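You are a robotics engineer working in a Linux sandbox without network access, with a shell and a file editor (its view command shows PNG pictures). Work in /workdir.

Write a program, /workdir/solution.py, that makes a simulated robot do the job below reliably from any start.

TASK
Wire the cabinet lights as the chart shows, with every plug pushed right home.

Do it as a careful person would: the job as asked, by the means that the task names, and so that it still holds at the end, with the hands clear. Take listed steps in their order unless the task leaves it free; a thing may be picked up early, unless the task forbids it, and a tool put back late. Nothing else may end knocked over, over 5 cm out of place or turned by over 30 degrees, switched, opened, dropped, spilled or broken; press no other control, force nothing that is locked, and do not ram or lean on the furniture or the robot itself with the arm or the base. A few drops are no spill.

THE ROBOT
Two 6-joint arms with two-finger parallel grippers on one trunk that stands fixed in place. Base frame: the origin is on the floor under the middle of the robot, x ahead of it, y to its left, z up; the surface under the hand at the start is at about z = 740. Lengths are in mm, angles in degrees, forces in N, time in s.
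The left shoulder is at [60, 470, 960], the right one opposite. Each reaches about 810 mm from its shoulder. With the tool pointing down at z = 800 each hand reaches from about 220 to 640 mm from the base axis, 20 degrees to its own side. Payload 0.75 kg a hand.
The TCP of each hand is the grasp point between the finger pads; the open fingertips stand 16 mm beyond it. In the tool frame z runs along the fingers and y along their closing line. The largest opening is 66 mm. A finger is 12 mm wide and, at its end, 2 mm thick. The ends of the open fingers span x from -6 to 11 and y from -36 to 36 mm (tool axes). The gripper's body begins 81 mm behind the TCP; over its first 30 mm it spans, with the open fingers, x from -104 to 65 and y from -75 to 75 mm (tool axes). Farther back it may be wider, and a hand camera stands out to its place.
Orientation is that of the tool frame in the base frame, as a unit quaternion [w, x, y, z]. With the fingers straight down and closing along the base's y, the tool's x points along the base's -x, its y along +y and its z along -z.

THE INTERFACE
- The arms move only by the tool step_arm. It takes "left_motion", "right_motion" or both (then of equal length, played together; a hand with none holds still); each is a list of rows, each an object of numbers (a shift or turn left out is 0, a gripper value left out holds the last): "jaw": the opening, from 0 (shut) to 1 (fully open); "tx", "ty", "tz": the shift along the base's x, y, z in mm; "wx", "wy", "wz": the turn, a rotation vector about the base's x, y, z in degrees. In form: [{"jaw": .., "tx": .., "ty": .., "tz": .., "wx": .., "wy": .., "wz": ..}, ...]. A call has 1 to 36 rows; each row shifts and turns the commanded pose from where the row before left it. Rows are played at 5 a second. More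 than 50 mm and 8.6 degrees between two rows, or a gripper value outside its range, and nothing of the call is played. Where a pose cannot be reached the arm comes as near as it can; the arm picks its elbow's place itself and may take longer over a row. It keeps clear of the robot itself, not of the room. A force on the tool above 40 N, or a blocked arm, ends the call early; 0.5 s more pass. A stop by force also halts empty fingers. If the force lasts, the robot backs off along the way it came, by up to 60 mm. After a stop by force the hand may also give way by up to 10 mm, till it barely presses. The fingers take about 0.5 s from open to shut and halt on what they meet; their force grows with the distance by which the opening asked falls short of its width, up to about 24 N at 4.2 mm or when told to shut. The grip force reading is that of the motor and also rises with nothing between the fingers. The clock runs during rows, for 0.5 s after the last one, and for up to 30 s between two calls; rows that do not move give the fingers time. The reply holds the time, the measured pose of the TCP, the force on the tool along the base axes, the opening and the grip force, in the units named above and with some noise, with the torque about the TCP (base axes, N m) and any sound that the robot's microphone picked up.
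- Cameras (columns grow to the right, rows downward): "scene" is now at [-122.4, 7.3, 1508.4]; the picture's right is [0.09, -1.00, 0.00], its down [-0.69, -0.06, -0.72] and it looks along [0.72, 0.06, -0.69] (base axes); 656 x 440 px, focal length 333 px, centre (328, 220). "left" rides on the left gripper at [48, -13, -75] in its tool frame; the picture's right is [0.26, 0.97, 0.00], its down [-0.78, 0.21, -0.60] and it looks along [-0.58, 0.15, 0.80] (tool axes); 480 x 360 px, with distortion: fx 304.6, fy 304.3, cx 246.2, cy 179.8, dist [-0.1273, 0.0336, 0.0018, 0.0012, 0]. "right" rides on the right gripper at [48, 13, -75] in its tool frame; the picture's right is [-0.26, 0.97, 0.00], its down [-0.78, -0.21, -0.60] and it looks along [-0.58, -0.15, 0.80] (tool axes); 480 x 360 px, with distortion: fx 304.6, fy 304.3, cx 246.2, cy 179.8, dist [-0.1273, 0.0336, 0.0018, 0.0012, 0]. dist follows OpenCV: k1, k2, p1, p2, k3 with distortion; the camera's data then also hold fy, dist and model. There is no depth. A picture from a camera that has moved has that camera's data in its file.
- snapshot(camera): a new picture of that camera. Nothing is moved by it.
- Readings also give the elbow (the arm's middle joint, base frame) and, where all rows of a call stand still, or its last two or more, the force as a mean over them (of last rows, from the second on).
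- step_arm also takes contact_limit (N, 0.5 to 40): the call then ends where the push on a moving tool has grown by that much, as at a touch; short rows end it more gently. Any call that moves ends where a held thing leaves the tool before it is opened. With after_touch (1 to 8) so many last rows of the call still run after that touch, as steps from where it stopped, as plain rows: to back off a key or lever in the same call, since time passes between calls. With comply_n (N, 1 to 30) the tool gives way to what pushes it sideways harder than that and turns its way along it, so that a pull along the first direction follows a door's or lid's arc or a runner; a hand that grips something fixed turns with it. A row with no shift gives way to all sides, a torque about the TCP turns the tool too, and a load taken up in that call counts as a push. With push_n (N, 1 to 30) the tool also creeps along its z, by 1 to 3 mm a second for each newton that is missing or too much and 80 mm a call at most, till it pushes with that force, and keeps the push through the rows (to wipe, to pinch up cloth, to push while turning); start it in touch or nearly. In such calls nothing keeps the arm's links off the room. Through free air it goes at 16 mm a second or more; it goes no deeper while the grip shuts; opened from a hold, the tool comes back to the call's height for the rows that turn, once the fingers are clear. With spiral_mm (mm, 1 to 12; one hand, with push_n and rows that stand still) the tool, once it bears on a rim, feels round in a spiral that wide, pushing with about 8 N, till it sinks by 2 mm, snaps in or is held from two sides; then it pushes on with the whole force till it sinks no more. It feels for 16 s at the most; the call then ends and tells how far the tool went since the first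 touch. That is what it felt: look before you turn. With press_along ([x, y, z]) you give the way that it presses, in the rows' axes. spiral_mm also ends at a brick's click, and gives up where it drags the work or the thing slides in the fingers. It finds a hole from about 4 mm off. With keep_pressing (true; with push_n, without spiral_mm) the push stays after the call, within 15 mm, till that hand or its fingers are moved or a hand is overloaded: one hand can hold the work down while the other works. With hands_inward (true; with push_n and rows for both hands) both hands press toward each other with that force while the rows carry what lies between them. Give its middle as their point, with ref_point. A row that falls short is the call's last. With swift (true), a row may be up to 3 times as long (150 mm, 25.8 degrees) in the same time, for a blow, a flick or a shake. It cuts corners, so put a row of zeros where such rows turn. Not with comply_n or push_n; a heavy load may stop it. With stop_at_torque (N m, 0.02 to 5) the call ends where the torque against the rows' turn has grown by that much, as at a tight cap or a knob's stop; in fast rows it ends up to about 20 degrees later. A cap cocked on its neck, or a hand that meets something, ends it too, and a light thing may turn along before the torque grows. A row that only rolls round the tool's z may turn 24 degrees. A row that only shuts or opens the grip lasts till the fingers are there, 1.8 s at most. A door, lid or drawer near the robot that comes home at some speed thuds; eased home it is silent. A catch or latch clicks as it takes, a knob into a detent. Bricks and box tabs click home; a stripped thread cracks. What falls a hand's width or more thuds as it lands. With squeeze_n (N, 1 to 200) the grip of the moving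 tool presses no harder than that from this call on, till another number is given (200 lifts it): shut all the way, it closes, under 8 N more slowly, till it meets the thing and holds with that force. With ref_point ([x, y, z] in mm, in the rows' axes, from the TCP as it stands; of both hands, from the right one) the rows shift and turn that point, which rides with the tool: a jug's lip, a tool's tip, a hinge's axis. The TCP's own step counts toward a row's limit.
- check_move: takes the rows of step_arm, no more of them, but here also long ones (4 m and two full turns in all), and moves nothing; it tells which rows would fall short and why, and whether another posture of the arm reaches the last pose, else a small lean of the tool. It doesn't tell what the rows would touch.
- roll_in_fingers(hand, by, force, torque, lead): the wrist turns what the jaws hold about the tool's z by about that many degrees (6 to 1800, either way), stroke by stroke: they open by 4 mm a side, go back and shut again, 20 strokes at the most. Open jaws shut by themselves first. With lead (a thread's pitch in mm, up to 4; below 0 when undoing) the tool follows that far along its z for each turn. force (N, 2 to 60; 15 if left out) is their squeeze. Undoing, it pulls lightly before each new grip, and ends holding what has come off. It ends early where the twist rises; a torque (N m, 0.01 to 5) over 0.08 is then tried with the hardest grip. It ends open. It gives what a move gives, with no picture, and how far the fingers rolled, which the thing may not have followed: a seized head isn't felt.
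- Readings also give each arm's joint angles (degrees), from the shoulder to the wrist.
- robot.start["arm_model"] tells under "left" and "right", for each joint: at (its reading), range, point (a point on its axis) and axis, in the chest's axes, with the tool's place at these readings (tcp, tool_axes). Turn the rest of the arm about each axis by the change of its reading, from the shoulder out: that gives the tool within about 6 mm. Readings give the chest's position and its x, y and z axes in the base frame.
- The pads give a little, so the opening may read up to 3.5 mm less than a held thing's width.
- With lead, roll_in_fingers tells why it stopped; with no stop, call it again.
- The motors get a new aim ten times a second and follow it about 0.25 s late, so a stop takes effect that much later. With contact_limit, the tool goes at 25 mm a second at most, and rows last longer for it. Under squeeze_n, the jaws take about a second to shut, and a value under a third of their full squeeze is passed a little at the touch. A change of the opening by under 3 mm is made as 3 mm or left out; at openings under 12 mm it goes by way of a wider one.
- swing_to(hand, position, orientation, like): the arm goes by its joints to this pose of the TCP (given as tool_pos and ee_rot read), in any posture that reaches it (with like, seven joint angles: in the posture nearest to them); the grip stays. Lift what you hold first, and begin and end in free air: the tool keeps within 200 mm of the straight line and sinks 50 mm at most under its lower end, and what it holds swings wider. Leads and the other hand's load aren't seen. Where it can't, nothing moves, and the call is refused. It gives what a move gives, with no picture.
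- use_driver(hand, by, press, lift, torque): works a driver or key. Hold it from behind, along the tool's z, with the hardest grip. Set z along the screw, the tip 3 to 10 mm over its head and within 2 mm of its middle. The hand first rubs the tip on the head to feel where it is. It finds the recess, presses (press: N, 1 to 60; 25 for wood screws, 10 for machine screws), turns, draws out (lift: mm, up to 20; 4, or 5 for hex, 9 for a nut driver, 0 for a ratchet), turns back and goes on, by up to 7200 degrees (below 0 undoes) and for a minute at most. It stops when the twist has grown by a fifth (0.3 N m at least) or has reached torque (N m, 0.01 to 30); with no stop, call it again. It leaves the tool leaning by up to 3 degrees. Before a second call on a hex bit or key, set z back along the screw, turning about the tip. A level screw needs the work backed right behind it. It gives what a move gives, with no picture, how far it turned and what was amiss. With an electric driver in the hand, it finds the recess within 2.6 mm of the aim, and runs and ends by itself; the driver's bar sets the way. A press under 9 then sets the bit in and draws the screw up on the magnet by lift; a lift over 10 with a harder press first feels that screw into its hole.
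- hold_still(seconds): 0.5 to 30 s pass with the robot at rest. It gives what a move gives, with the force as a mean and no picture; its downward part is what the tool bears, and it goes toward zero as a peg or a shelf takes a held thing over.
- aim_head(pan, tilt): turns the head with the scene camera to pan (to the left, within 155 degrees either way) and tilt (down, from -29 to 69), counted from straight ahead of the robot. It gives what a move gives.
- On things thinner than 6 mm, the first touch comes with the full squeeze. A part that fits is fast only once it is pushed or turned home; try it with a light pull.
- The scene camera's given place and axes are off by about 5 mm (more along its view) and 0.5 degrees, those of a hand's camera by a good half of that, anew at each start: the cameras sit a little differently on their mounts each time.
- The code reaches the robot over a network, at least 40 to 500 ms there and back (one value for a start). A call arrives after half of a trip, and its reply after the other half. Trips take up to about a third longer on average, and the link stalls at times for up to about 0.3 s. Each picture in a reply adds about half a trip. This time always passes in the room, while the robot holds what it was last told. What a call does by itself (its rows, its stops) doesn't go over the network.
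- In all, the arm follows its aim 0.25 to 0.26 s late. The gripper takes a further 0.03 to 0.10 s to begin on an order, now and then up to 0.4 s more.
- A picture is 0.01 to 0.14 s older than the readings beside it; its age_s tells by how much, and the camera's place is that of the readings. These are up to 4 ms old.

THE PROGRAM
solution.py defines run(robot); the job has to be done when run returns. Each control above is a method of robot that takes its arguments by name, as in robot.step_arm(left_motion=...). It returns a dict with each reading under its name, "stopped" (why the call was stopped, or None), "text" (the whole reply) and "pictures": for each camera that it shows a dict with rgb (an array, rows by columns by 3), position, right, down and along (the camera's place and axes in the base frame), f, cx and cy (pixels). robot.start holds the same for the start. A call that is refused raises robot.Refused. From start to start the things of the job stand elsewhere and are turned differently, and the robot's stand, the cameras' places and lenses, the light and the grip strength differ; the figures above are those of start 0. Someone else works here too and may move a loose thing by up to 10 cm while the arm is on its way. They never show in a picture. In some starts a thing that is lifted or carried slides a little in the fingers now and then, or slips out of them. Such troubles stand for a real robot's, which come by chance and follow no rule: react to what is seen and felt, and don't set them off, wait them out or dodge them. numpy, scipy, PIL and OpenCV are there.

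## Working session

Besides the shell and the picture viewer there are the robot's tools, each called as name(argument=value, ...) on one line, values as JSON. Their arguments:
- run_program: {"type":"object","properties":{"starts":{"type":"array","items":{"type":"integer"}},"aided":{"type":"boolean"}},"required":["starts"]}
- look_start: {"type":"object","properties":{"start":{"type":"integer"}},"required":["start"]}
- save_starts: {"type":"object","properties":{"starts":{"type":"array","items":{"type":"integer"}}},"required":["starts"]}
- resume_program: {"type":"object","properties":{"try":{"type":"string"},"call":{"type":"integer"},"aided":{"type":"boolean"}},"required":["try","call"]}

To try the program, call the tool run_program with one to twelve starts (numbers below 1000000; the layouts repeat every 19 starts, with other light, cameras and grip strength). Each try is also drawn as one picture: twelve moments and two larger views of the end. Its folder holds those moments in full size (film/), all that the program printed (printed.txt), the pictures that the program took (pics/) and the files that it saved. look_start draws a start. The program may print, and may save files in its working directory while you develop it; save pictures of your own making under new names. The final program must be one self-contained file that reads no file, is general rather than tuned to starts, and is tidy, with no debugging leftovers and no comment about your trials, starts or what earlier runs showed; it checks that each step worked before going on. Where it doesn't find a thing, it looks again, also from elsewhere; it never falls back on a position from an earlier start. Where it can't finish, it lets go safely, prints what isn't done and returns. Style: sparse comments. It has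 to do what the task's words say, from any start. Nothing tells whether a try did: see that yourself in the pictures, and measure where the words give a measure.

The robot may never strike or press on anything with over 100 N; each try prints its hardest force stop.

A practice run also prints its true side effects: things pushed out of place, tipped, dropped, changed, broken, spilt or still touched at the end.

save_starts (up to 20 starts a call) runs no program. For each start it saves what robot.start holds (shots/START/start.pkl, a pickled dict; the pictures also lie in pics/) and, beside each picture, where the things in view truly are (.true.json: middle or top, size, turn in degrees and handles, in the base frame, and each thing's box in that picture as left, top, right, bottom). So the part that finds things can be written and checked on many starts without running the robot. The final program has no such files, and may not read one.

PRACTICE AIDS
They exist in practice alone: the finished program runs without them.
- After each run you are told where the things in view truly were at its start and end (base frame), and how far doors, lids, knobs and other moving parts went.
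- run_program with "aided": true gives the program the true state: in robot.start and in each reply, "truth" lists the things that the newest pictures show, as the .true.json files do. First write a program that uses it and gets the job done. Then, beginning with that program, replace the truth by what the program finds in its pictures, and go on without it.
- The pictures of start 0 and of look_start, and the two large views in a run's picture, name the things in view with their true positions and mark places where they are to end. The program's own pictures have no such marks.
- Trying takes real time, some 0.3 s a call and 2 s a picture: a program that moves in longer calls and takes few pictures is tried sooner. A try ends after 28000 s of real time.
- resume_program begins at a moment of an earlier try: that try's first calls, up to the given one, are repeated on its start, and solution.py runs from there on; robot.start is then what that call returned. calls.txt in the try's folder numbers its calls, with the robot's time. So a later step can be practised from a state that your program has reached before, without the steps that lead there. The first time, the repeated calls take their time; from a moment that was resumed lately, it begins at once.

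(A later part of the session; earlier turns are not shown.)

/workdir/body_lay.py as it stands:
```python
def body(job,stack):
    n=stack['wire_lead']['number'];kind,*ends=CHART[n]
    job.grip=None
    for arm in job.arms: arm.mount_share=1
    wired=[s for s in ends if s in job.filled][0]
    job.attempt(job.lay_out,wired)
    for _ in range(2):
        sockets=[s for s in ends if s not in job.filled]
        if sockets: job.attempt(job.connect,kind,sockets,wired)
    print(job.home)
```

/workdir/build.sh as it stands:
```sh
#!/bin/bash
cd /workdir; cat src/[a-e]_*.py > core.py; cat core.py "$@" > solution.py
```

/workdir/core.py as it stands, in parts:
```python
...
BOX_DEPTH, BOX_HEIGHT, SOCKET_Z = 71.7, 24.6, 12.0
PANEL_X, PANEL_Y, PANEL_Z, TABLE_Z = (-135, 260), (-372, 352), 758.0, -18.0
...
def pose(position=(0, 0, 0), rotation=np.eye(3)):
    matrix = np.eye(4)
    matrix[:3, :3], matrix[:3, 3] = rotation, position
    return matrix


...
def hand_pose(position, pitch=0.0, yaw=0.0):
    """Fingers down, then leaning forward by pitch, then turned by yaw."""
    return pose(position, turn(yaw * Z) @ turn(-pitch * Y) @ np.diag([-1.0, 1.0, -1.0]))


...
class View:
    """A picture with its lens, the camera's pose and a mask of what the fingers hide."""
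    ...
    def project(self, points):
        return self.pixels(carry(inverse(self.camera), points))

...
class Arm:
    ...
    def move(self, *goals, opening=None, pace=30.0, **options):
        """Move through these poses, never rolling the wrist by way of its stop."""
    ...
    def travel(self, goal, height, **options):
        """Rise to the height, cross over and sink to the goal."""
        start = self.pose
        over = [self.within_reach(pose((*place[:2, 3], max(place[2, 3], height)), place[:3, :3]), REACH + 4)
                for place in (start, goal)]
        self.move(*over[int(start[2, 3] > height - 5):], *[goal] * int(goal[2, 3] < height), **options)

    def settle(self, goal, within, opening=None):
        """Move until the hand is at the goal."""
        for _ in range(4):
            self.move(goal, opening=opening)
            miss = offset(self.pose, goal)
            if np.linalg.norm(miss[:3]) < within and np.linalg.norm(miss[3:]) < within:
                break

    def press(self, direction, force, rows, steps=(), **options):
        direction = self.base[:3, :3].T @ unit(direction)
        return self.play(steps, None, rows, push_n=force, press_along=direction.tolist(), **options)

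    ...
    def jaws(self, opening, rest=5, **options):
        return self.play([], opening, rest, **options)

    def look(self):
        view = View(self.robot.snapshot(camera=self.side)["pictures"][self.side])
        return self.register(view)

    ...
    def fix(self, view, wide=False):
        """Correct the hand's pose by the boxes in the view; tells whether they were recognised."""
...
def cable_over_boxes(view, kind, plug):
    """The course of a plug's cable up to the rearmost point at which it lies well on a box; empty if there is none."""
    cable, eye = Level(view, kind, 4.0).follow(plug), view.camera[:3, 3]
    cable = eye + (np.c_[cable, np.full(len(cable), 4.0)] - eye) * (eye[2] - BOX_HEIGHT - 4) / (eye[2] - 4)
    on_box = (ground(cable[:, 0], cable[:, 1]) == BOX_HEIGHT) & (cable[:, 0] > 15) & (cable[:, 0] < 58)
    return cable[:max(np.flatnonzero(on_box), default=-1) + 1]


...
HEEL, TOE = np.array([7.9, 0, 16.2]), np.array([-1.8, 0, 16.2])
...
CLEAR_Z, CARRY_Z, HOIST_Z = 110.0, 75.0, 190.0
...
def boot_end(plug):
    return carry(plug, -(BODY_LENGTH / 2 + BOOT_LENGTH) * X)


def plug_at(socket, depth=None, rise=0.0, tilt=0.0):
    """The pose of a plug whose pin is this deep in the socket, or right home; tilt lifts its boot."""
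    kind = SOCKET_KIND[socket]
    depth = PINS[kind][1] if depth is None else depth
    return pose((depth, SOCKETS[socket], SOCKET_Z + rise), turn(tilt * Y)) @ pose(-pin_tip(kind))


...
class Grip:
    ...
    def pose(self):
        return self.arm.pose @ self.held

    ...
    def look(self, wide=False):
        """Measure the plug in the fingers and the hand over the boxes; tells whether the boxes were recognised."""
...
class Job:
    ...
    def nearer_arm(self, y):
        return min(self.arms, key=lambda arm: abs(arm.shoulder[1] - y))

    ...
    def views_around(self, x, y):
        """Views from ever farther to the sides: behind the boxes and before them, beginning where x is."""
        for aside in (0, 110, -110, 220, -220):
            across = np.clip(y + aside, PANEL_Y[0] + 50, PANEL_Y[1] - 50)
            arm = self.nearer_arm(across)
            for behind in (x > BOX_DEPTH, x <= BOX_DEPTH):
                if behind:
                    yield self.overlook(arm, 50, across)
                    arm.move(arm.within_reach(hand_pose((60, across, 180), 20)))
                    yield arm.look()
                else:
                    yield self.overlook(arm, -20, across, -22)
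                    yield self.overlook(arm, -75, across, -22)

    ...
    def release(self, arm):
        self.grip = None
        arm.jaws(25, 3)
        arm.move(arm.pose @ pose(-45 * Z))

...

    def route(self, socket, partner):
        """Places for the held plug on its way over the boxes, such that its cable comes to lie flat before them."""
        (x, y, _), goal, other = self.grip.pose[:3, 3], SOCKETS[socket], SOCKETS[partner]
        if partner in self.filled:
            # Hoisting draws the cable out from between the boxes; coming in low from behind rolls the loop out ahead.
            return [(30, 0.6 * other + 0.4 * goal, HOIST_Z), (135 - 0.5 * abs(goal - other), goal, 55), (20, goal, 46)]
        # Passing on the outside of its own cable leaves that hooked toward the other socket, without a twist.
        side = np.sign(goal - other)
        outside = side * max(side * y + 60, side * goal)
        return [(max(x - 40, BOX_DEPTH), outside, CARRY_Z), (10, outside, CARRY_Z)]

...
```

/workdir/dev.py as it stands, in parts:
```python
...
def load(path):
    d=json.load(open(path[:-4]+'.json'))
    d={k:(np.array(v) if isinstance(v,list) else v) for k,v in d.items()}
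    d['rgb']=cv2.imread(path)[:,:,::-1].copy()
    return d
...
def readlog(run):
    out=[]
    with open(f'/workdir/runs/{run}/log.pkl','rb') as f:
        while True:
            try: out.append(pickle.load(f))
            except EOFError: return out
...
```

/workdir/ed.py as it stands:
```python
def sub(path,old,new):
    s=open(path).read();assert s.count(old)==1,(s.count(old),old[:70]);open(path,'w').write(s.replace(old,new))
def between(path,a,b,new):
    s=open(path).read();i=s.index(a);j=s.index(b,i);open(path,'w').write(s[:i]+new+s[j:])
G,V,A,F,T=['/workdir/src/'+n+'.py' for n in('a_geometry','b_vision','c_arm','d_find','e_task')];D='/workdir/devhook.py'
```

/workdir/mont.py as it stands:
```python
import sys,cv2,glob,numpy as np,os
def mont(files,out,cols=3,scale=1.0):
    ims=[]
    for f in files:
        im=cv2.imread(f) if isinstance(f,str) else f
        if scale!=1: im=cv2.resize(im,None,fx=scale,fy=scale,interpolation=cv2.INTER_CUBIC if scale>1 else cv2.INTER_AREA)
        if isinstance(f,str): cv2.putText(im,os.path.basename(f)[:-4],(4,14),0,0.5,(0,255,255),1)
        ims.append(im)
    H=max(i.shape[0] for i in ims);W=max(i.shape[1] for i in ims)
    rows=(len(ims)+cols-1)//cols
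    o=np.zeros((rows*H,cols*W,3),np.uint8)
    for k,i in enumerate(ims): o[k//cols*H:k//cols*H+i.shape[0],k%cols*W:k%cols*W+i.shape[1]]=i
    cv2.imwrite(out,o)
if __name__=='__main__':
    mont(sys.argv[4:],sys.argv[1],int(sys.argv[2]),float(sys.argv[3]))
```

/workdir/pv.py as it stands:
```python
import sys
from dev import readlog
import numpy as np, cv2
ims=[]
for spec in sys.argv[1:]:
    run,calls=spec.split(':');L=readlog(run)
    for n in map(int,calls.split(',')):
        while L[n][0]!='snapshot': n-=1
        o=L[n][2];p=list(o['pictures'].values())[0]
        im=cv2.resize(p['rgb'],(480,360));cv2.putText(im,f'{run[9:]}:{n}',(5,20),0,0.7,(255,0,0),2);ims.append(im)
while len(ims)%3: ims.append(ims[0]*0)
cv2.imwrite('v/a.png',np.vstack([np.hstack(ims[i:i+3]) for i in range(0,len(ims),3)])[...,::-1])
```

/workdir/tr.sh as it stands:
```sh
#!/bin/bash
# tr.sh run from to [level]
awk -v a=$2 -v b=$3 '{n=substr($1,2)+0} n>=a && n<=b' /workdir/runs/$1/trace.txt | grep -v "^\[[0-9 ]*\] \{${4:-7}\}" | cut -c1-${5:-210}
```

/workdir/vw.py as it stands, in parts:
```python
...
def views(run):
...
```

View /workdir/runs/027_start117/film.png

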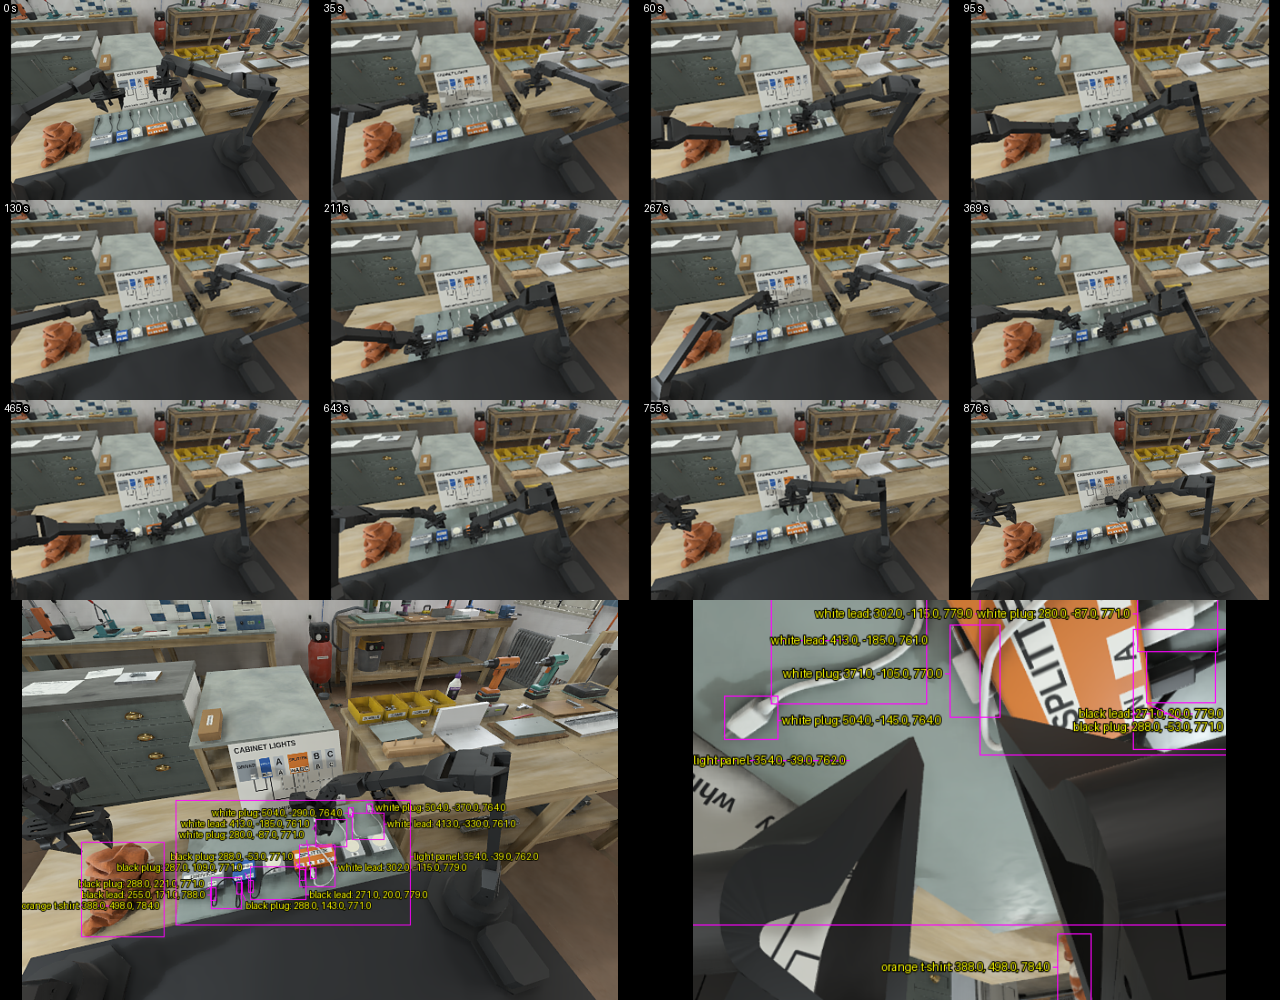

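```bash
cd /workdir && python - <<'E'
from dev import readlog
import numpy as np
L=readlog('027_start117')
for i in range(1,12):
    n,k,o=L[i]
    print(i,n,{a:(len(b) if isinstance(b,list) else b) for a,b in k.items()},o.get('right_tool_pos'),o.get('right_opening'),o.get('right_grasp_force'),o.get('right_ft_force'),o.get('stopped'))
    if n=='snapshot': print([ (t['name'],t['centre']) for t in o['truth'] if 'white' in t['name']])
E
python pv.py 027_start117:3,12,18; cat runs/027_start117/trace.txt | head -8
```

```text
1 step_arm {'left_motion': 15} [339.0, -438.9, 1007.8] 66.0 0.0 [3.6, 0.6, -1.7] None
2 step_arm {'right_motion': 13} [271.2, -104.1, 933.1] 66.0 0.1 [-7.9, -7.9, -2.0] None
3 snapshot {'camera': 'right'} None None None None None
[('white lead', [301.0, -122.0, 778.0]), ('white plug', [371.0, -118.0, 770.0]), ('white plug', [280.0, -87.0, 771.0]), ('white lead', [413.0, -185.0, 761.0]), ('white plug', [504.0, -145.0, 764.0]), ('white plug', [504.0, -225.0, 764.0]), ('white lead', [413.0, -330.0, 761.0]), ('white plug', [504.0, -290.0, 764.0]), ('white plug', [504.0, -370.0, 764.0])]
4 step_arm {'right_motion': 10} [355.4, -139.5, 819.6] 40.0 0.0 [1.2, 1.5, 3.0] None
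5 step_arm {'right_motion': 6, 'push_n': 3, 'press_along': 3} [355.4, -139.7, 808.5] 40.0 0.1 [0.1, 1.7, 3.3] None
6 step_arm {'right_motion': 7, 'squeeze_n': 6} [355.3, -140.9, 806.6] 0.0 18.9 [0.9, 1.0, 2.1] None
7 step_arm {'right_motion': 18} [368.6, -139.6, 803.0] 0.0 19.2 [7.6, 8.1, -3.7] None
8 step_arm {'right_motion': 3, 'squeeze_n': 200} [368.7, -139.6, 803.2] 24.8 0.0 [-1.1, -1.6, -0.5] None
9 step_arm {'right_motion': 3} [368.7, -139.6, 803.2] 24.8 0.1 [-0.6, -1.4, 0.0] None
10 step_arm {'right_motion': 3} [369.1, -138.0, 856.2] 24.8 0.0 [-1.0, 0.0, -4.2] None
11 step_arm {'right_motion': 5} [347.5, -137.4, 940.0] 66.0 0.0 [0.2, -0.3, -5.4] None
[473 785]       fix right  True [ 1.7  1.1  0.1 -0.3  0.7 -0.3]
[475 790]    press right 3 [355.4, -139.7, 808.5] [1.23, 1.27, 3.3]
[480 803] lay_out done
[482 805]       fix right  True [-0.9 -0.5 -0.5  0.2 -0.4  0.2]
[482 805] plugs 0.0 [ 209.8 -194.6    6.5] h-2 d-0 0.85 50 []; [ 209.3 -115.     6.5] h0 d0 0.79 79 [0]; [ 81.7 -74.2   6.5] h-98 d-0 0.61 8 [];
[482 805] plugs 24.6 [61.6 33.9 31.1] h-91 d-0 0.51 4 [];
[482 805] plugs -18.0
[484 815] plugs 0.0 [ 209.1 -340.     6.5] h-1 d-0 1.00 18 []; [ 208.8 -195.5    6.5] h-3 d-0 0.93 29 []; [ 208.3 -116.2    6.5] h-2 d0 0.91 27 [];
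```

```bash
cd /workdir && cat vw.py; cat > t14.py <<'E'
from vw import *
from dev import readlog
import pickle
L=readlog('027_start117')
f=open('runs/027_start117/views.pkl','rb');W=pickle.load(f);print(W[:4])
v=View(L[3][2]['pictures']['right']);v.camera=W[4];v.clear=np.unpackbits(W[5]).reshape(360,480).astype(np.float32)
c=cable_over_boxes(v,'white',plug_at('splitter A'));print(len(c),c[-4:])
im=cv2.resize(v.rgb[...,::-1].astype(np.uint8),None,fx=2,fy=2)
for u in v.project(c): cv2.circle(im,tuple((2*u).astype(int)),1,(0,0,255),-1)
im2=cv2.resize(L[12][2]['pictures']['right']['rgb'][...,::-1],None,fx=2,fy=2)
cv2.imwrite('v/a.png',np.hstack([im,im2]))
S=pickle.load(open('states/022_start117_470.pkl','rb'));a=S['arms'][1];print(a['base'],a['errors'],a['pose'][:3,3],a['reading'][:3,3])
E
python t14.py
```

```text
import pickle,numpy as np,cv2
from core import *
from dev import readlog
from mont import mont
np.set_printoptions(precision=2,suppress=True,linewidth=200)
def views(run):
    L=readlog(run);out=[]
    with open(f'/workdir/runs/{run}/views.pkl','rb') as f:
        while True:
            try: n,tag,kind,what,cam,bits=pickle.load(f)
            except EOFError: return out
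            m=n
            while m>0 and L[m][0]!='snapshot': m-=1
            out.append((n,tag,kind,what,Lazy(L[m][2],cam,bits)))
class Lazy:
    def __init__(s,o,cam,bits): s.o,s.cam,s.bits=o,cam,bits
    def __call__(s):
        v=View(list(s.o['pictures'].values())[0]);v.camera=s.cam.copy()
        v.clear=np.unpackbits(s.bits)[:v.clear.size].reshape(v.clear.shape).astype(np.float32);return v
def overlay(v,kind,P,box=None,s=3,label=''):
    T=inverse(v.camera)@P
    U=v.pixels(carry(T,plug_outline(kind,T).point))
    if box is None:
        c=(U.min(0)+U.max(0))/2;box=(int(np.clip(c[0]-60,0,360)),int(np.clip(c[1]-85,0,190)),120,170)
    x0,y0,w,h=box
    im=cv2.resize(v.rgb[y0:y0+h,x0:x0+w,::-1].astype(np.uint8),None,fx=s,fy=s,interpolation=cv2.INTER_CUBIC)
    for u in U: cv2.circle(im,tuple((((u-[x0,y0])*s+.5*(s-1))*16).astype(int)),14,(0,0,255),-1,cv2.LINE_AA,4)
    cv2.putText(im,label,(4,14),0,0.5,(0,255,255),1)
    return im
if __name__=='__main__':
    import sys
    ims=[]
    for spec in sys.argv[1:]:
        run,calls=spec.split(':');V=views(run)
        for c in map(int,calls.split(',')):
            W=[w for w in V if w[0]==c and w[1] in ('measure','fit','look','__init__')]
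            n,tag,kind,(g,P,sh),v=max(W,key=lambda w:w[3][2])
            ims.append(overlay(v(),kind,P,label=f'{run[9:]}:{c} {tag} {sh:.2f}'))
    mont(ims,'v/a.png',4)
(473, 'fix', 'right', True)
55 [[  47.84 -108.58   28.6 ]
 [  51.23 -107.31   28.6 ]
 [  54.62 -106.04   28.6 ]
 [  57.86 -104.44   28.6 ]]
[[   1.   -0.    0. -288.]
 [  -0.    1.   -0.   30.]
 [   0.   -0.    1. -758.]
 [   0.    0.    0.    1.]] [  0.07   0.02  -0.07  -0.35  -2.27   1.77 -11.41   0.02  -0.45   0.54  -0.01   0.1 ] [  47.7  -408.82  248.22] [  50.8 -409.   248.6]
```

View /workdir/v/a.png

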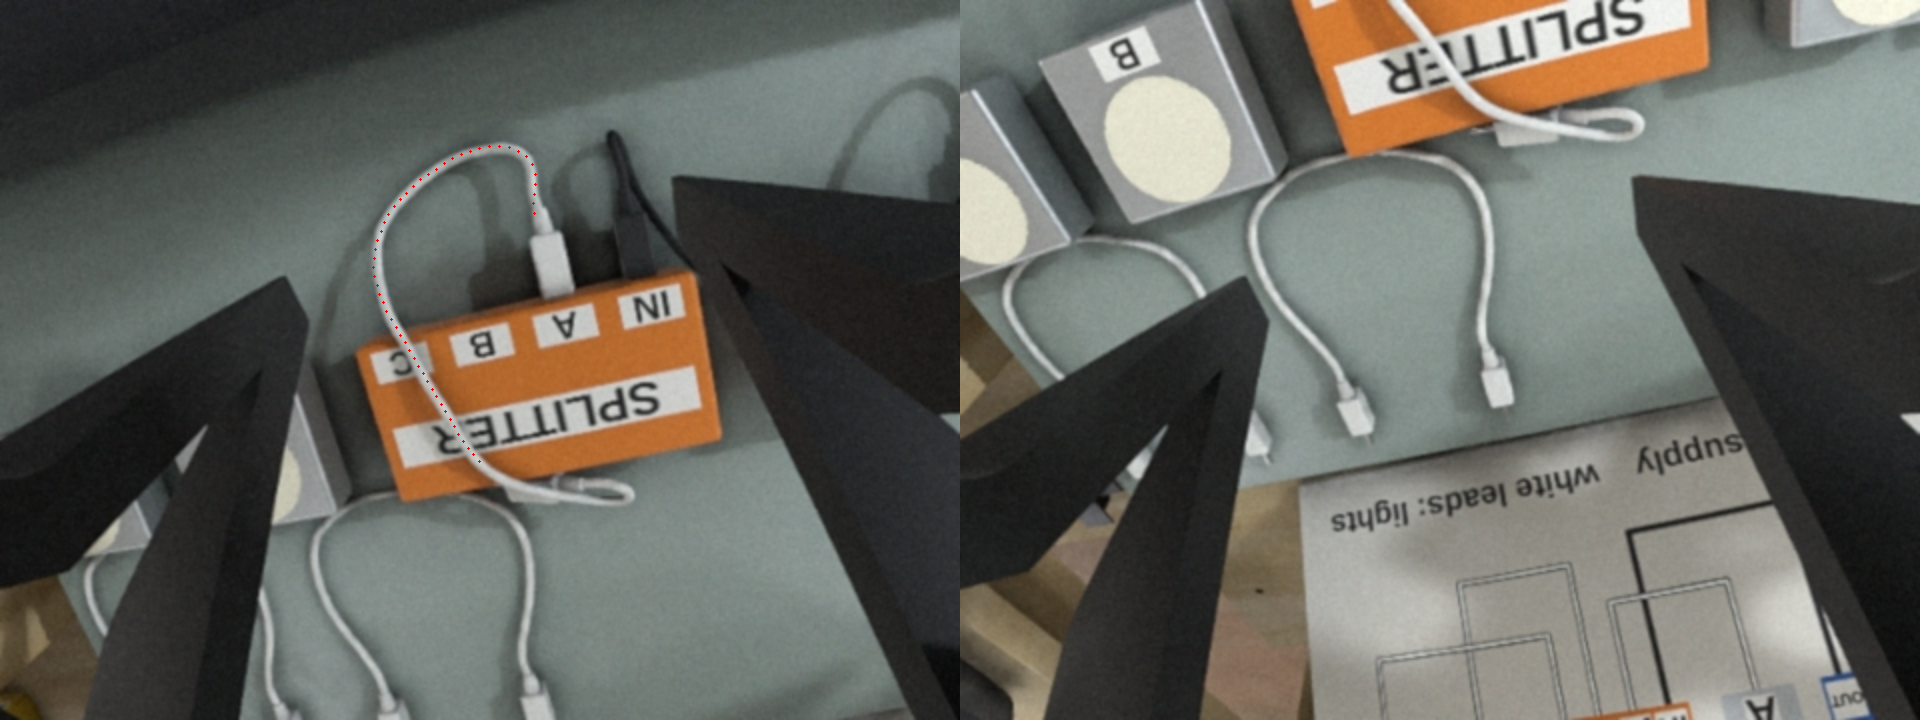

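```bash
cd /workdir && cat > e6.py <<'E'
from ed import *
between(T,"        (x, y, _), way = cable[-1]","        boot, length =",'''        (x, y, _), way = cable[-1], cable[-1] - cable[-4]
        hand = hand_pose((x, y, BOX_HEIGHT + HEEL[2]), 0, np.degrees(np.arctan2(way[1], way[0])))
        arm.travel(pose(45 * Z) @ hand, CLEAR_Z, opening=40)
        arm.fix(arm.look())
        arm.settle(hand, 2.0)
        for force in (3, 6):
            arm.press(-Z, force, 6)
        arm.jaws(0, 7, squeeze_n=6)
''')
E
python e6.py && ./build.sh devhook.py && python mkres.py body_lay.py 022_start117:470 026_start154:394
```

```text
022_start117:470 777.5 ['park', 'overlook', 'connect', 'attempt', 'wire_lead', '<genexpr>', 'wire'] lamp A
026_start154:394 611.1 ['grasp', 'connect', 'attempt', 'wire_lead', '<genexpr>', 'wire'] splitter A
```

resume_program(try="022_start117", call=470, aided=true)

```text
start 117: the program ran to its end; ended at 1017 s after 62 calls; force stops 0; side effects: none; picture: runs/028_start117/film.png
truly, at the start (base frame, mm): black lead middle [413.0, 250.0, 761.0]; black plug middle [512.0, 290.0, 764.0], turned -90.0 degrees; black plug middle [512.0, 210.0, 764.0], turned -90.0 degrees; black lead middle [413.0, 105.0, 761.0]; black plug middle [512.0, 145.0, 764.0], turned -90.0 degrees; black plug middle [512.0, 65.0, 764.0], turned -90.0 degrees; white lead middle [413.0, -40.0, 761.0]; white plug middle [504.0, 0.0, 764.0], turned -90.0 degrees; white plug middle [504.0, -80.0, 764.0], turned -90.0 degrees; white lead middle [413.0, -185.0, 761.0]; white plug middle [504.0, -145.0, 764.0], turned -90.0 degrees; white plug middle [504.0, -225.0, 764.0], turned -90.0 degrees; white lead middle [413.0, -330.0, 761.0]; white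 plug middle [504.0, -290.0, 764.0], turned -90.0 degrees; white plug middle [504.0, -370.0, 764.0], turned -90.0 degrees; light panel middle [353.0, -40.0, 762.0], turned -90.0 degrees
truly, at the end (base frame, mm): black lead middle [255.0, 171.0, 788.0]; black plug middle [288.0, 221.0, 771.0], turned 90.0 degrees; black plug middle [288.0, 143.0, 771.0], turned -90.0 degrees; black lead middle [271.0, 20.0, 779.0]; black plug middle [287.0, 109.0, 771.0], turned 90.0 degrees; black plug middle [288.0, -53.0, 771.0], turned -90.0 degrees; white lead middle [326.0, -127.0, 782.0]; white plug middle [400.0, -130.0, 770.0], turned 117.0 degrees; white plug middle [280.0, -87.0, 771.0], turned 90.0 degrees; white lead middle [413.0, -185.0, 761.0]; white plug middle [504.0, -145.0, 764.0], turned -90.0 degrees; white lead middle [413.0, -330.0, 761.0]; light panel middle [354.0, -39.0, 762.0], turned -90.0 degrees; orange t-shirt middle [388.0, 498.0, 784.0], its own corners (two of the hem, then the upper outer ends) [[380.0, 592.0, 743.0], [406.0, 488.0, 742.0], [259.0, 579.0, 752.0], [447.0, 567.0, 741.0]], the middle of its top edge [356.0, 388.0, 745.0], 12% lying open; wiring chart middle [664.0, -83.0, 873.0], turned -89.0 degrees; rubber mallet middle [540.0, -623.0, 889.0], turned 90.0 degrees
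the plug is not where it was
the plug is not where it was
{'switch OUT', 'driver OUT', 'switch IN', 'splitter A', 'splitter IN'}
```

```bash
cd /workdir; ./tr.sh 028_start117 470 540 7 230 | grep -v "plugs -18\|plugs 24.6$"; python - <<'E'
from dev import readlog
L=readlog('028_start117')
for i in range(1,18):
    n,k,o=L[i]
    print(i,n,{a:(len(b) if isinstance(b,list) else b) for a,b in k.items()},o.get('right_tool_pos'),o.get('right_opening'),o.get('right_grasp_force'),o.get('right_ft_force'),o.get('stopped'))
print([i for i,l in enumerate(L) if l[0]=='snapshot'])
E
```

```text
[477 791]    press right 3 [349.7, -144.4, 800.1] [0.34, -0.63, 8.6]
[478 793]    press right 6 [349.8, -144.2, 800.0] [0.64, -0.67, 10.36]
[483 806] lay_out done
[485 808] plugs 0.0 [ 210.4 -194.9    6.5] h-1 d-0 0.86 50 []; [ 209.9 -115.2    6.5] h-0 d-0 0.80 46 [];
[487 818] plugs 0.0 [ 211.5 -340.6    6.5] h-0 d-0 0.99 18 []; [ 210.8 -195.3    6.5] h0 d-0 0.86 30 []; [ 210.4 -115.6    6.5] h-1 d-0 0.75 29 [];
[489 827] plugs 0.0 [ 208.5 -258.2    6.5] h-0 d0 0.95 30 []; [ 207.3 -115.1    6.5] h0 d0 0.87 79 []; [ 207.9 -194.2    6.5] h-0 d0 0.84 79 [1]; [-16.6 -59.5  14.5] h-178 d-24 0.73 79 [];
[491 837] plugs 0.0 [-11.2 -56.9   6.5] h1 d0 0.94 79 [];
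[491 837] plugs 24.6 [  43.5 -124.7   29.7] h-70 d31 0.73 20 []; [  56.1 -182.9   31.1] h93 d-0 0.52 31 [];
[493 848] plugs 0.0 [ 209.4 -114.3    6.5] h-0 d0 0.91 27 [];
[493 848] plugs 24.6 [  10.3 -124.1   26.8] h-89 d31 0.72 24 [];
[495 859] plugs 0.0 [ 208.  -257.5    6.5] h-2 d0 0.92 18 [];
[497 869] plugs 0.0 [-12.5 -59.7   6.5] h-0 d0 1.00 24 []; [ 207.4 -191.9    6.5] h-1 d0 0.96 9 []; [ 206.7 -113.2    6.5] h-1 d0 0.92 65 [];
[499 879] plugs 0.0 [-11.2 -60.    6.5] h-0 d0 0.99 74 [];
[501 891] plugs 0.0 [ 209.7 -259.7    6.5] h-1 d0 0.92 51 []; [ 209.7 -195.3    6.5] h0 d-0 0.90 70 []; [ 209.6 -339.2    6.5] h-1 d-0 0.88 79 [0];
[503 903] plugs 0.0 [ 209.5 -260.     6.5] h-1 d-0 0.85 79 []; [ 209.4 -195.6    6.5] h0 d-0 0.76 25 [];
[505 912] plugs 0.0 [ 208.7 -339.3    6.5] h-1 d0 0.99 29 []; [ 208.1 -195.8    6.5] h-1 d0 0.88 50 []; [ 207.5 -116.9    6.5] h1 d0 0.92 5 []; [ 208.3 -259.7    6.5] h-0 d0 0.78 35 []; [-12.4 -56.    6.5] h-2 d0 0.76 26 [];
[505 912] FIND ('white', ['lamp A'], 'splitter A') [  43.5 -124.7   29.7] h-70 d31 lamp A
[507 920] grasp TROUBLE the plug is not where it was
[507 920] connect TROUBLE the plug is not where it was
[509 923] let_go done
[511 926] plugs 0.0 [ 208.2 -258.2    6.5] h-1 d0 0.94 33 []; [ 206.6 -115.3    6.5] h-0 d0 0.92 79 []; [ 207.4 -194.3    6.5] h-1 d0 0.92 79 [];
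[511 926] plugs 24.6 [   7.5 -185.4   32.8] h93 d18 0.50 3 [];
[513 935] plugs 0.0 [-11.2 -57.    6.5] h1 d0 0.98 79 [];
[513 935] plugs 24.6 [  43.4 -125.1   29.9] h-71 d34 0.75 19 []; [  56.4 -184.1   31.1] h92 d-0 0.53 32 [];
[515 947] plugs 0.0 [ 209.6 -194.6    6.5] h1 d-0 0.95 50 []; [ 209.3 -115.3    6.5] h-0 d-0 0.80 45 []; [ 209.9 -259.1    6.5] h-1 d0 0.83 5 [];
[517 958] plugs 0.0 [ 209.1 -195.2    6.5] h0 d-0 0.83 29 []; [ 208.7 -115.9    6.5] h-1 d-0 0.78 27 [];
[519 967] plugs 0.0 [-12.5 -59.4   6.5] h0 d0 1.00 79 [1]; [ 207.4 -113.9    6.5] h-0 d0 0.98 79 [0];
[519 967] plugs 24.6 [  41.1 -127.    29. ] h171 d-25 0.75 40 [];
[521 978] plugs 0.0 [-11.2 -59.4   6.5] h-0 d0 1.00 78 [];
[521 978] plugs 24.6 [   8.1 -123.8   28.4] h-78 d33 0.79 25 [];
[523 990] plugs 0.0 [ 209.8 -114.7    6.5] h1 d0 0.86 55 [];
[525 1000] plugs 0.0 [ 209.1 -259.     6.5] h0 d-0 0.93 23 []; [ 208.8 -115.     6.5] h1 d-0 0.83 40 [];
[525 1000] FIND ('white', ['lamp A'], 'splitter A') [   7.5 -185.4   32.8] h93 d18 lamp A
[527 1010]   measure [   8.6 -190.6   31.1] h95 d0 | err [  19.5 -130.6   18.1] true d0
[530 1014] grasp TROUBLE the plug is not where it was
[530 1014] connect TROUBLE the plug is not where it was
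[532 1017] let_go done
[532 1017] END real 316 cpu 153
1 step_arm {'left_motion': 15} [338.8, -438.8, 1008.0] 66.0 0.1 [3.3, 0.5, -2.7] None
2 step_arm {'right_motion': 13} [270.9, -103.8, 932.7] 66.0 0.2 [-6.4, -10.1, -1.4] None
3 snapshot {'camera': 'right'} None None None None None
4 step_arm {'right_motion': 8} [354.9, -139.0, 863.6] 40.0 0.0 [1.1, 2.2, 3.7] None
5 snapshot {'camera': 'right'} None None None None None
6 step_arm {'right_motion': 4} [351.7, -142.1, 799.7] 39.2 0.0 [-3.8, -4.6, 24.5] None
7 step_arm {'right_motion': 6, 'push_n': 3, 'press_along': 3} [349.7, -144.4, 800.1] 40.0 0.4 [2.2, 0.7, 4.1] None
8 step_arm {'right_motion': 6, 'push_n': 6, 'press_along': 3} [349.8, -144.2, 800.0] 39.6 0.1 [0.9, -1.0, 9.4] None
9 step_arm {'right_motion': 7, 'squeeze_n': 6} [347.3, -142.2, 799.8] 3.6 4.0 [-1.7, 1.0, 7.4] None
10 step_arm {'right_motion': 18} [375.2, -143.5, 799.8] 3.6 3.5 [9.0, 7.8, -2.9] None
11 step_arm {'right_motion': 3, 'squeeze_n': 200} [375.2, -143.6, 799.9] 24.8 0.2 [-1.5, -1.8, -0.7] None
12 step_arm {'right_motion': 3} [375.2, -143.5, 800.0] 24.8 0.0 [-1.3, -1.1, -1.0] None
13 step_arm {'right_motion': 3} [377.2, -141.9, 854.5] 24.8 0.1 [-0.5, -0.3, -5.3] None
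14 step_arm {'right_motion': 5} [347.0, -137.9, 938.2] 65.6 0.0 [0.0, -0.2, -4.9] None
15 snapshot {'camera': 'right'} None None None None None
16 step_arm {'right_motion': 5} [352.6, -139.6, 943.1] 65.6 0.1 [5.8, 8.8, -0.1] None
17 snapshot {'camera': 'right'} None None None None None
[3, 5, 15, 17, 19, 21, 23, 25, 27, 29, 31, 33, 35, 37, 41, 43, 45, 47, 49, 51, 53, 55, 57, 60]
```

```bash
cd /workdir && python pv.py 028_start117:15,17,19,23,31,45; python - <<'E'
from dev import readlog
L=readlog('028_start117')
print([t for t in L[15][2]['truth'] if t['name']=='white plug'][:2])
E
```

```text
[{'name': 'white plug', 'centre': [400.0, -130.0, 770.0], 'size': [13.0, 13.0, 50.0], 'yaw': 117.0, 'tilt': 71, 'foot_top_z': [754.0, 786.0]}, {'name': 'white plug', 'centre': [280.0, -87.0, 771.0], 'size': [13.0, 13.0, 50.0], 'yaw': 90.0, 'tilt': 90, 'foot_top_z': [764.0, 778.0]}]
```

View /workdir/v/a.png

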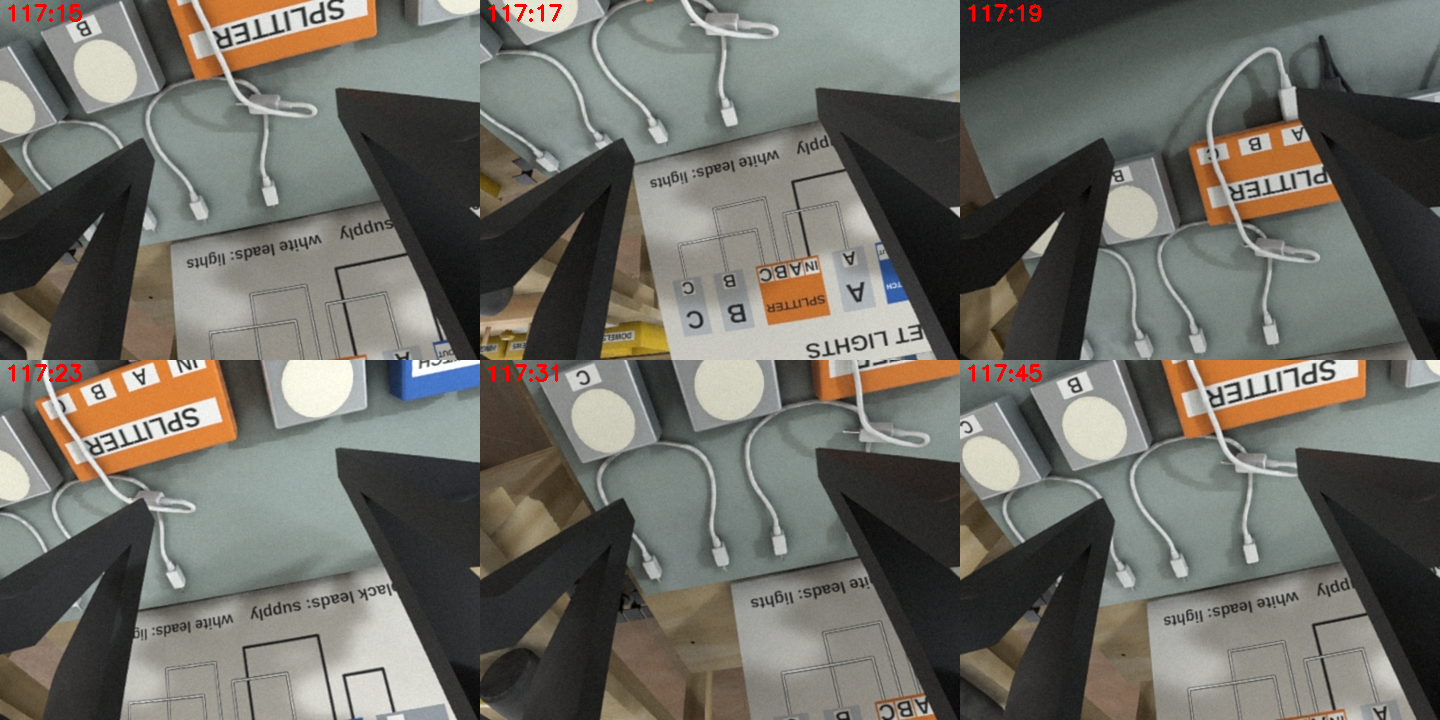

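```bash
cd /workdir && cat > e7.py <<'E'
from ed import *
between(T,"        arm.settle(hand, 2.0)\n        for force in (3, 6)","    def route(self",'''        arm.settle(pose(6 * Z) @ hand, 2.0)
        for force in (3, 6):
            arm.press(-Z, force, 6)
        arm.jaws(0, 7, squeeze_n=6)
        # Dragging it to the left, where the leads are gone already, makes the plug trail out straight.
        boot, length, left = boot_end(plug_at(wired)), 4 * len(cable) - 20, min(y + 140, PANEL_Y[1] - 30)
        spans = np.array([(x, y, 90), (x + 60, y, 70), (x + 60, (y + left) / 2, 55), (x + 50, left, 50)]) - boot
        try:
            arm.move(*[hand_pose(boot + span * min(1, length / np.linalg.norm(span))) for span in spans], pace=12)
        finally:
            arm.jaws(25, 3, squeeze_n=200)
        self.release(arm)
        self.lead_seen, self.duds = np.array([2 * BOX_DEPTH, (y + left) / 2]), []

''')
sub(T,"        arm = self.nearer_arm(across)\n        for x, pitch in ((-20","        arm = self.nearer_arm(across + 50)\n        for x, pitch in ((-20")
E
python e7.py && sed -i 's/for _ in range(2)/for _ in range(1)/' body_lay.py && ./build.sh devhook.py && python mkres.py body_lay.py 022_start117:470 026_start154:394
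```

```text
022_start117:470 777.5 ['park', 'overlook', 'connect', 'attempt', 'wire_lead', '<genexpr>', 'wire'] lamp A
026_start154:394 611.1 ['grasp', 'connect', 'attempt', 'wire_lead', '<genexpr>', 'wire'] splitter A
```

resume_program(try="022_start117", call=470, aided=true)

```text
start 117: the program ran to its end; ended at 868 s after 31 calls; force stops 0; side effects: none; picture: runs/029_start117/film.png
truly, at the start (base frame, mm): black lead middle [413.0, 250.0, 761.0]; black plug middle [512.0, 290.0, 764.0], turned -90.0 degrees; black plug middle [512.0, 210.0, 764.0], turned -90.0 degrees; black lead middle [413.0, 105.0, 761.0]; black plug middle [512.0, 145.0, 764.0], turned -90.0 degrees; black plug middle [512.0, 65.0, 764.0], turned -90.0 degrees; white lead middle [413.0, -40.0, 761.0]; white plug middle [504.0, 0.0, 764.0], turned -90.0 degrees; white plug middle [504.0, -80.0, 764.0], turned -90.0 degrees; white lead middle [413.0, -185.0, 761.0]; white plug middle [504.0, -145.0, 764.0], turned -90.0 degrees; white plug middle [504.0, -225.0, 764.0], turned -90.0 degrees; white lead middle [413.0, -330.0, 761.0]; white plug middle [504.0, -290.0, 764.0], turned -90.0 degrees; white plug middle [504.0, -370.0, 764.0], turned -90.0 degrees; light panel middle [353.0, -40.0, 762.0], turned -90.0 degrees
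truly, at the end (base frame, mm): black lead middle [255.0, 171.0, 788.0]; black plug middle [288.0, 221.0, 771.0], turned 90.0 degrees; black plug middle [288.0, 143.0, 771.0], turned -90.0 degrees; black lead middle [271.0, 20.0, 779.0]; black plug middle [287.0, 109.0, 771.0], turned 90.0 degrees; black plug middle [288.0, -53.0, 771.0], turned -90.0 degrees; white lead middle [335.0, -39.0, 778.0]; white plug middle [383.0, 12.0, 766.0], turned 155.0 degrees; white plug middle [280.0, -87.0, 771.0], turned 89.0 degrees; white lead middle [413.0, -185.0, 761.0]; white plug middle [504.0, -145.0, 764.0], turned -90.0 degrees; white plug middle [504.0, -225.0, 764.0], turned -90.0 degrees; white lead middle [413.0, -330.0, 761.0]; white plug middle [504.0, -290.0, 764.0], turned -90.0 degrees; white plug middle [504.0, -370.0, 764.0], turned -90.0 degrees; light panel middle [354.0, -39.0, 762.0], turned -90.0 degrees
the plug is not where it was
{'switch IN', 'driver OUT', 'splitter A', 'splitter IN', 'switch OUT'}
```

```bash
cd /workdir; ./tr.sh 029_start117 470 540 7 230 | grep -v "plugs -18\|plugs 24.6$"; python pv.py 029_start117:15,17,19,21,27,29
```

```text
[480 794]    press right 3 [352.8, -137.9, 805.0] [-0.59, -0.75, -2.57]
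[481 796]    press right 6 [356.4, -134.1, 799.8] [-0.1, 0.29, 4.88]
[486 811] lay_out done
[488 813] plugs 0.0 [ 210.5 -115.     6.5] h1 d0 0.86 62 [];
[488 813] plugs 24.6 [   9.5 -177.7   39. ] h91 d21 0.55 5 [];
[490 824] plugs 0.0 [ 210.5 -115.7    6.5] h-1 d0 0.83 79 [];
[492 832] plugs 0.0 [ 208.  -114.6    6.5] h-0 d0 0.95 79 [1]; [ 208.6 -194.     6.5] h-1 d0 0.93 79 [0]; [-11.6 -58.1   8.6] h180 d12 0.81 39 [];
[492 832] plugs 24.6 [ 10.  -58.   26.7] h-81 d43 0.79 36 []; [  42.1 -119.4   37.4] h-83 d26 0.70 42 []; [-21.1 -54.4  35.6] h179 d-4 0.66 37 [];
[494 843] plugs 0.0 [-11.3 -58.3   6.5] h-1 d0 0.98 6 []; [92.5 43.1  6.5] h-115 d-0 0.69 5 [];
[494 843] plugs 24.6 [  42.9 -122.    30.2] h-80 d23 0.71 47 []; [82.  38.1 29.5] h83 d-6 0.61 44 [];
[494 843] FIND ('white', ['lamp A'], 'splitter A') [82.  38.1 29.5] h83 d-6 lamp A
[499 864] grasp TROUBLE the plug is not where it was
[499 864] connect TROUBLE the plug is not where it was
[501 868] let_go done
[501 868] END real 104 cpu 34
```

View /workdir/v/a.png

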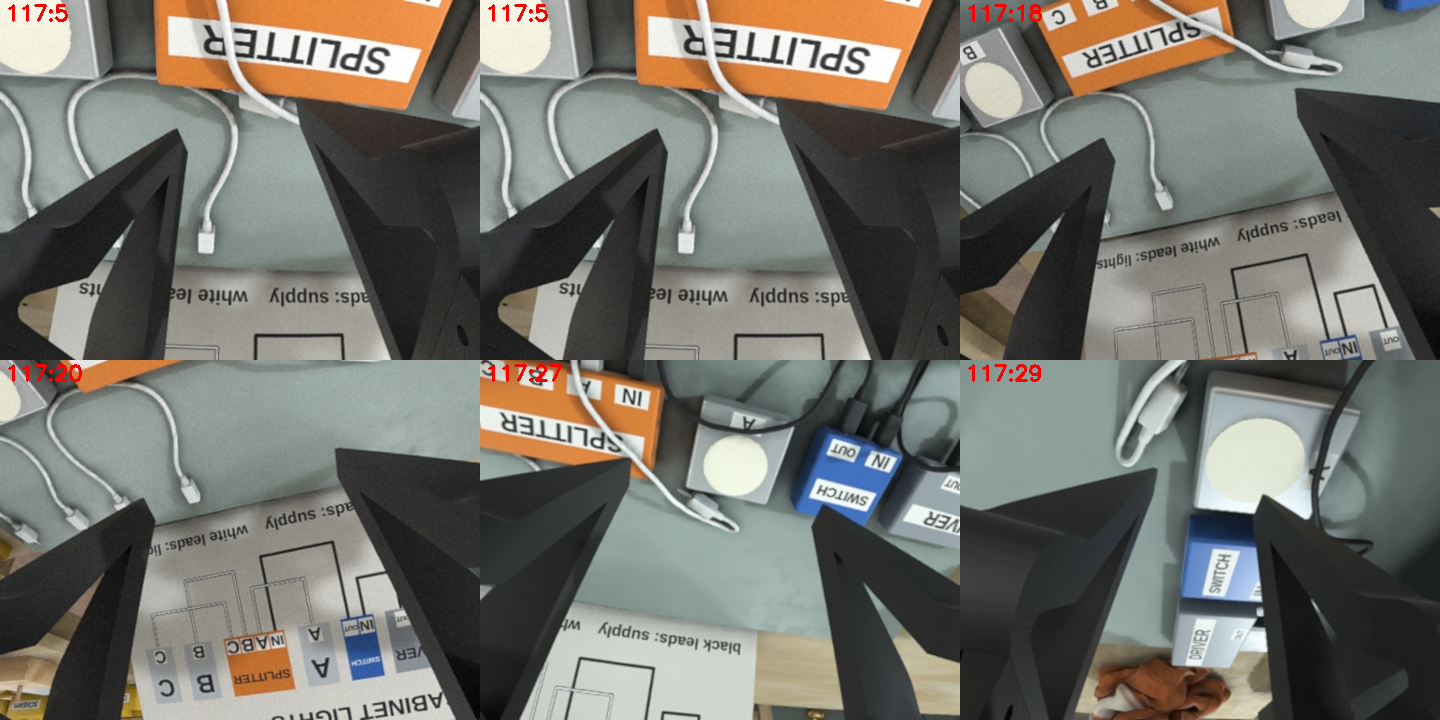

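```bash
cd /workdir && python ev.py 022_start117 026_start154 | cut -c1-1100; grep -n "plugs 0.0" runs/022_start117/trace.txt | awk -F'[[ ]' '$2>250 && $2<470' | cut -c1-200; grep "plugs 0.0" runs/026_start154/trace.txt | awk -F'[[ ]' '$2>255 && $2<392' | cut -c1-200
```

```text
== 022_start117
 11:1(210,239 h-0)>wIN lp4 HOME
 80:2(-62,174 h-169 d-20)>dOUT !85:grasp:plug is not where it ; 95:2(134,300 h43)>dOUT lp4 HOME
 149:1(211,95 h-0)>sIN lp4 205:nothome HOME
 249:2(131,136 h69 d-8)>wOUT lp4 HOME
 312:1(210,30 h1)>lA lp25 Lp21 Lp21 !345:line_up:plug lies askew in t down
 354:1(164,-50 h180)>sA rp4 420:nothome HOME
 470:2(82,-88 h-95 d13)>lA F !483:settle:right hand was stopp !483:grasp:right hand was stopp ; 501:2(6,39 h-81 d26)>lA !515:grasp:fingers do not hold  ; 524:2(73,88 h-3 d55)>lA !526:grasp:plug is not where it ; 536:2(5,42 h-91)>lA !538:grasp:plug is not where it ; 554:2(73,88 h-5 d55)>lA !556:grasp:plug is not where it ; 574:2(6,44 h-71 d36)>lA !584:grasp:plug is not where it ; 610:2(56,-181 h91)>lA !612:grasp:plug is not where it ; 650:2(7,-290 h97 d-4)>lA !655:grasp:plug is not where it ; 679:2(64,-288 h87 d17)>lA !685:grasp:plug is not where it 692:INSP
== 026_start154
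 11:1(211,240 h-1)>wIN lp5 HOME
 82:2(138,302 h42)>dOUT lp1 HOME
 143:1(210,95 h0)>sIN lp4 HOME
 197:2(98,100 h11 d10)>wOUT lp4 HOME
 271:1(210,-50 h0)>sA lp13 Lp7 F !319:settle:left hand was stoppe !319:enter:left hand was stoppe down
 334:1(186,15 h54)>lA lp4 HOME
 394:2(80,-5 h-95)>sA F !408:settle:left hand was stoppe !408:grasp:left hand was stoppe ; 418:2(72,-8 h92 d-10)>sA !428:grasp:plug is not where it ; 439:2(79,-4 h83)>sA F !448:settle:left hand was stoppe !448:grasp:left hand was stoppe ; 475:2(45,-119 h93 d-25)>sA !482:grasp:plug is not where it ; 506:2(56,-184 h90)>sA !508:grasp:plug is not where it ; 534:2(80,-10 h-94)>sA F !542:settle:left hand was stoppe !542:grasp:left hand was stoppe ; 554:2(44,220 h98 d46)>sA !560:grasp:plug is not where it ; 582:2(42,320 h79 d17)>sA !587:grasp:plug is not where it !629:find:oose white plug is t ; 651:2(45,234 h-69 d33)>sA !653:grasp:plug is not where it ; 677:2(79,-10 h83)>sA F !683:settle:left hand was stoppe !683:grasp:left hand was stoppe ; 695:2(4,57 h70 d46)>sA !697:grasp:plug is not where it ; 715:2(79,-13 h-97)>sA F !727:settle:left hand was stoppe !727:grasp:left hand was stoppe ; 737:2(44,218 h67 d38)>sA !742:grasp:plug is not where it 748:INSP
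415:[310 495] plugs 0.0 [ 209.4 -258.6    6.5] h1 d0 0.85 55 []; [ 209.2 -115.     6.5] h0 d0 0.81 79 [2]; [ 209.3 -194.3    6.5] h1 d0 0.80 50 []; [209.1 -50.9   6.5] h-0 d0 0.79 79 [];
417:[312 501] plugs 0.0 [ 209.8 -114.4    6.5] h-1 d-0 0.93 58 []; [209.7 -49.9   6.5] h0 d-0 0.90 79 [2]; [209.9  29.6   6.5] h1 d-0 0.87 73 [];
460:[352 578] plugs 0.0 [163.4 -50.8   6.5] h180 d0 0.94 44 []; [ 210.2 -194.6    6.5] h1 d-0 0.91 9 []; [ 210.1 -115.1    6.5] h0 d0 0.86 54 [];
462:[354 583] plugs 0.0 [163.5 -50.3   6.5] h180 d-0 0.98 69 [1]; [190.2  24.   10.2] h14 d3 0.91 6 []; [272.  117.9   6.5] h95 d-0 0.53 68 [0];
592:[461 733] plugs 0.0 [-13.2 -58.5   6.5] h-0 d0 1.00 72 []; [ 207.1 -114.3    6.5] h-0 d0 0.93 79 [2]; [ 207.3 -192.9    6.5] h-1 d0 0.90 79 [1]; [ 207.5 -256.7    6.5] h-2 d0 0.92 8 [];
596:[463 745] plugs 0.0 [-11.4 -58.5   6.5] h-0 d-0 0.98 79 [];
600:[465 755] plugs 0.0 [ 209.9 -115.1    6.5] h-1 d-0 0.87 57 []; [ 210.1 -194.5    6.5] h0 d0 0.91 5 []; [ 81.8 -87.4   6.8] h-94 d15 0.65 7 [];
603:[467 764] plugs 0.0 [ 211.1 -341.     6.5] h-2 d0 0.96 7 []; [ 210.2 -115.8    6.5] h-1 d0 0.81 79 []; [ 81.7 -88.1   7.8] h-95 d13 0.68 7 [];
[268 370] plugs 0.0 [ 209.9 -258.9    6.5] h-2 d0 0.91 79 [1]; [ 202.1 -116.2    6.5] h12 d0 0.89 79 [2]; [ 210.5 -195.3    6.5] h8 d0 0.81 79 [1]; [209.5 -51.    6.5] h1 d0 0.74 16 [];
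[271 382] plugs 0.0 [215.8  29.9   5.5] h4 d28 0.80 79 []; [210.3 -50.4   6.5] h0 d0 0.78 79 [0];
[331 485] plugs 0.0 [ 209.2 -261.4    6.5] h-2 d0 0.86 58 []; [ 204.9 -119.     6.5] h12 d0 0.84 50 []; [ 211.3 -198.3    6.5] h7 d0 0.81 79 [1];
[334 496] plugs 0.0 [186.5  14.9   6.5] h54 d0 0.98 79 [1]; [165.7 -68.6   9.9] h-3 d-2 0.72 79 [0];
[388 568] plugs 0.0 [79.7 -5.2  6.5] h-95 d0 0.79 4 [];
[390 584] plugs 0.0 [ 203.5 -117.2    6.5] h11 d0 0.91 15 []; [260.9 159.5   6.4] h-110 d-16 0.61 6 [];
```

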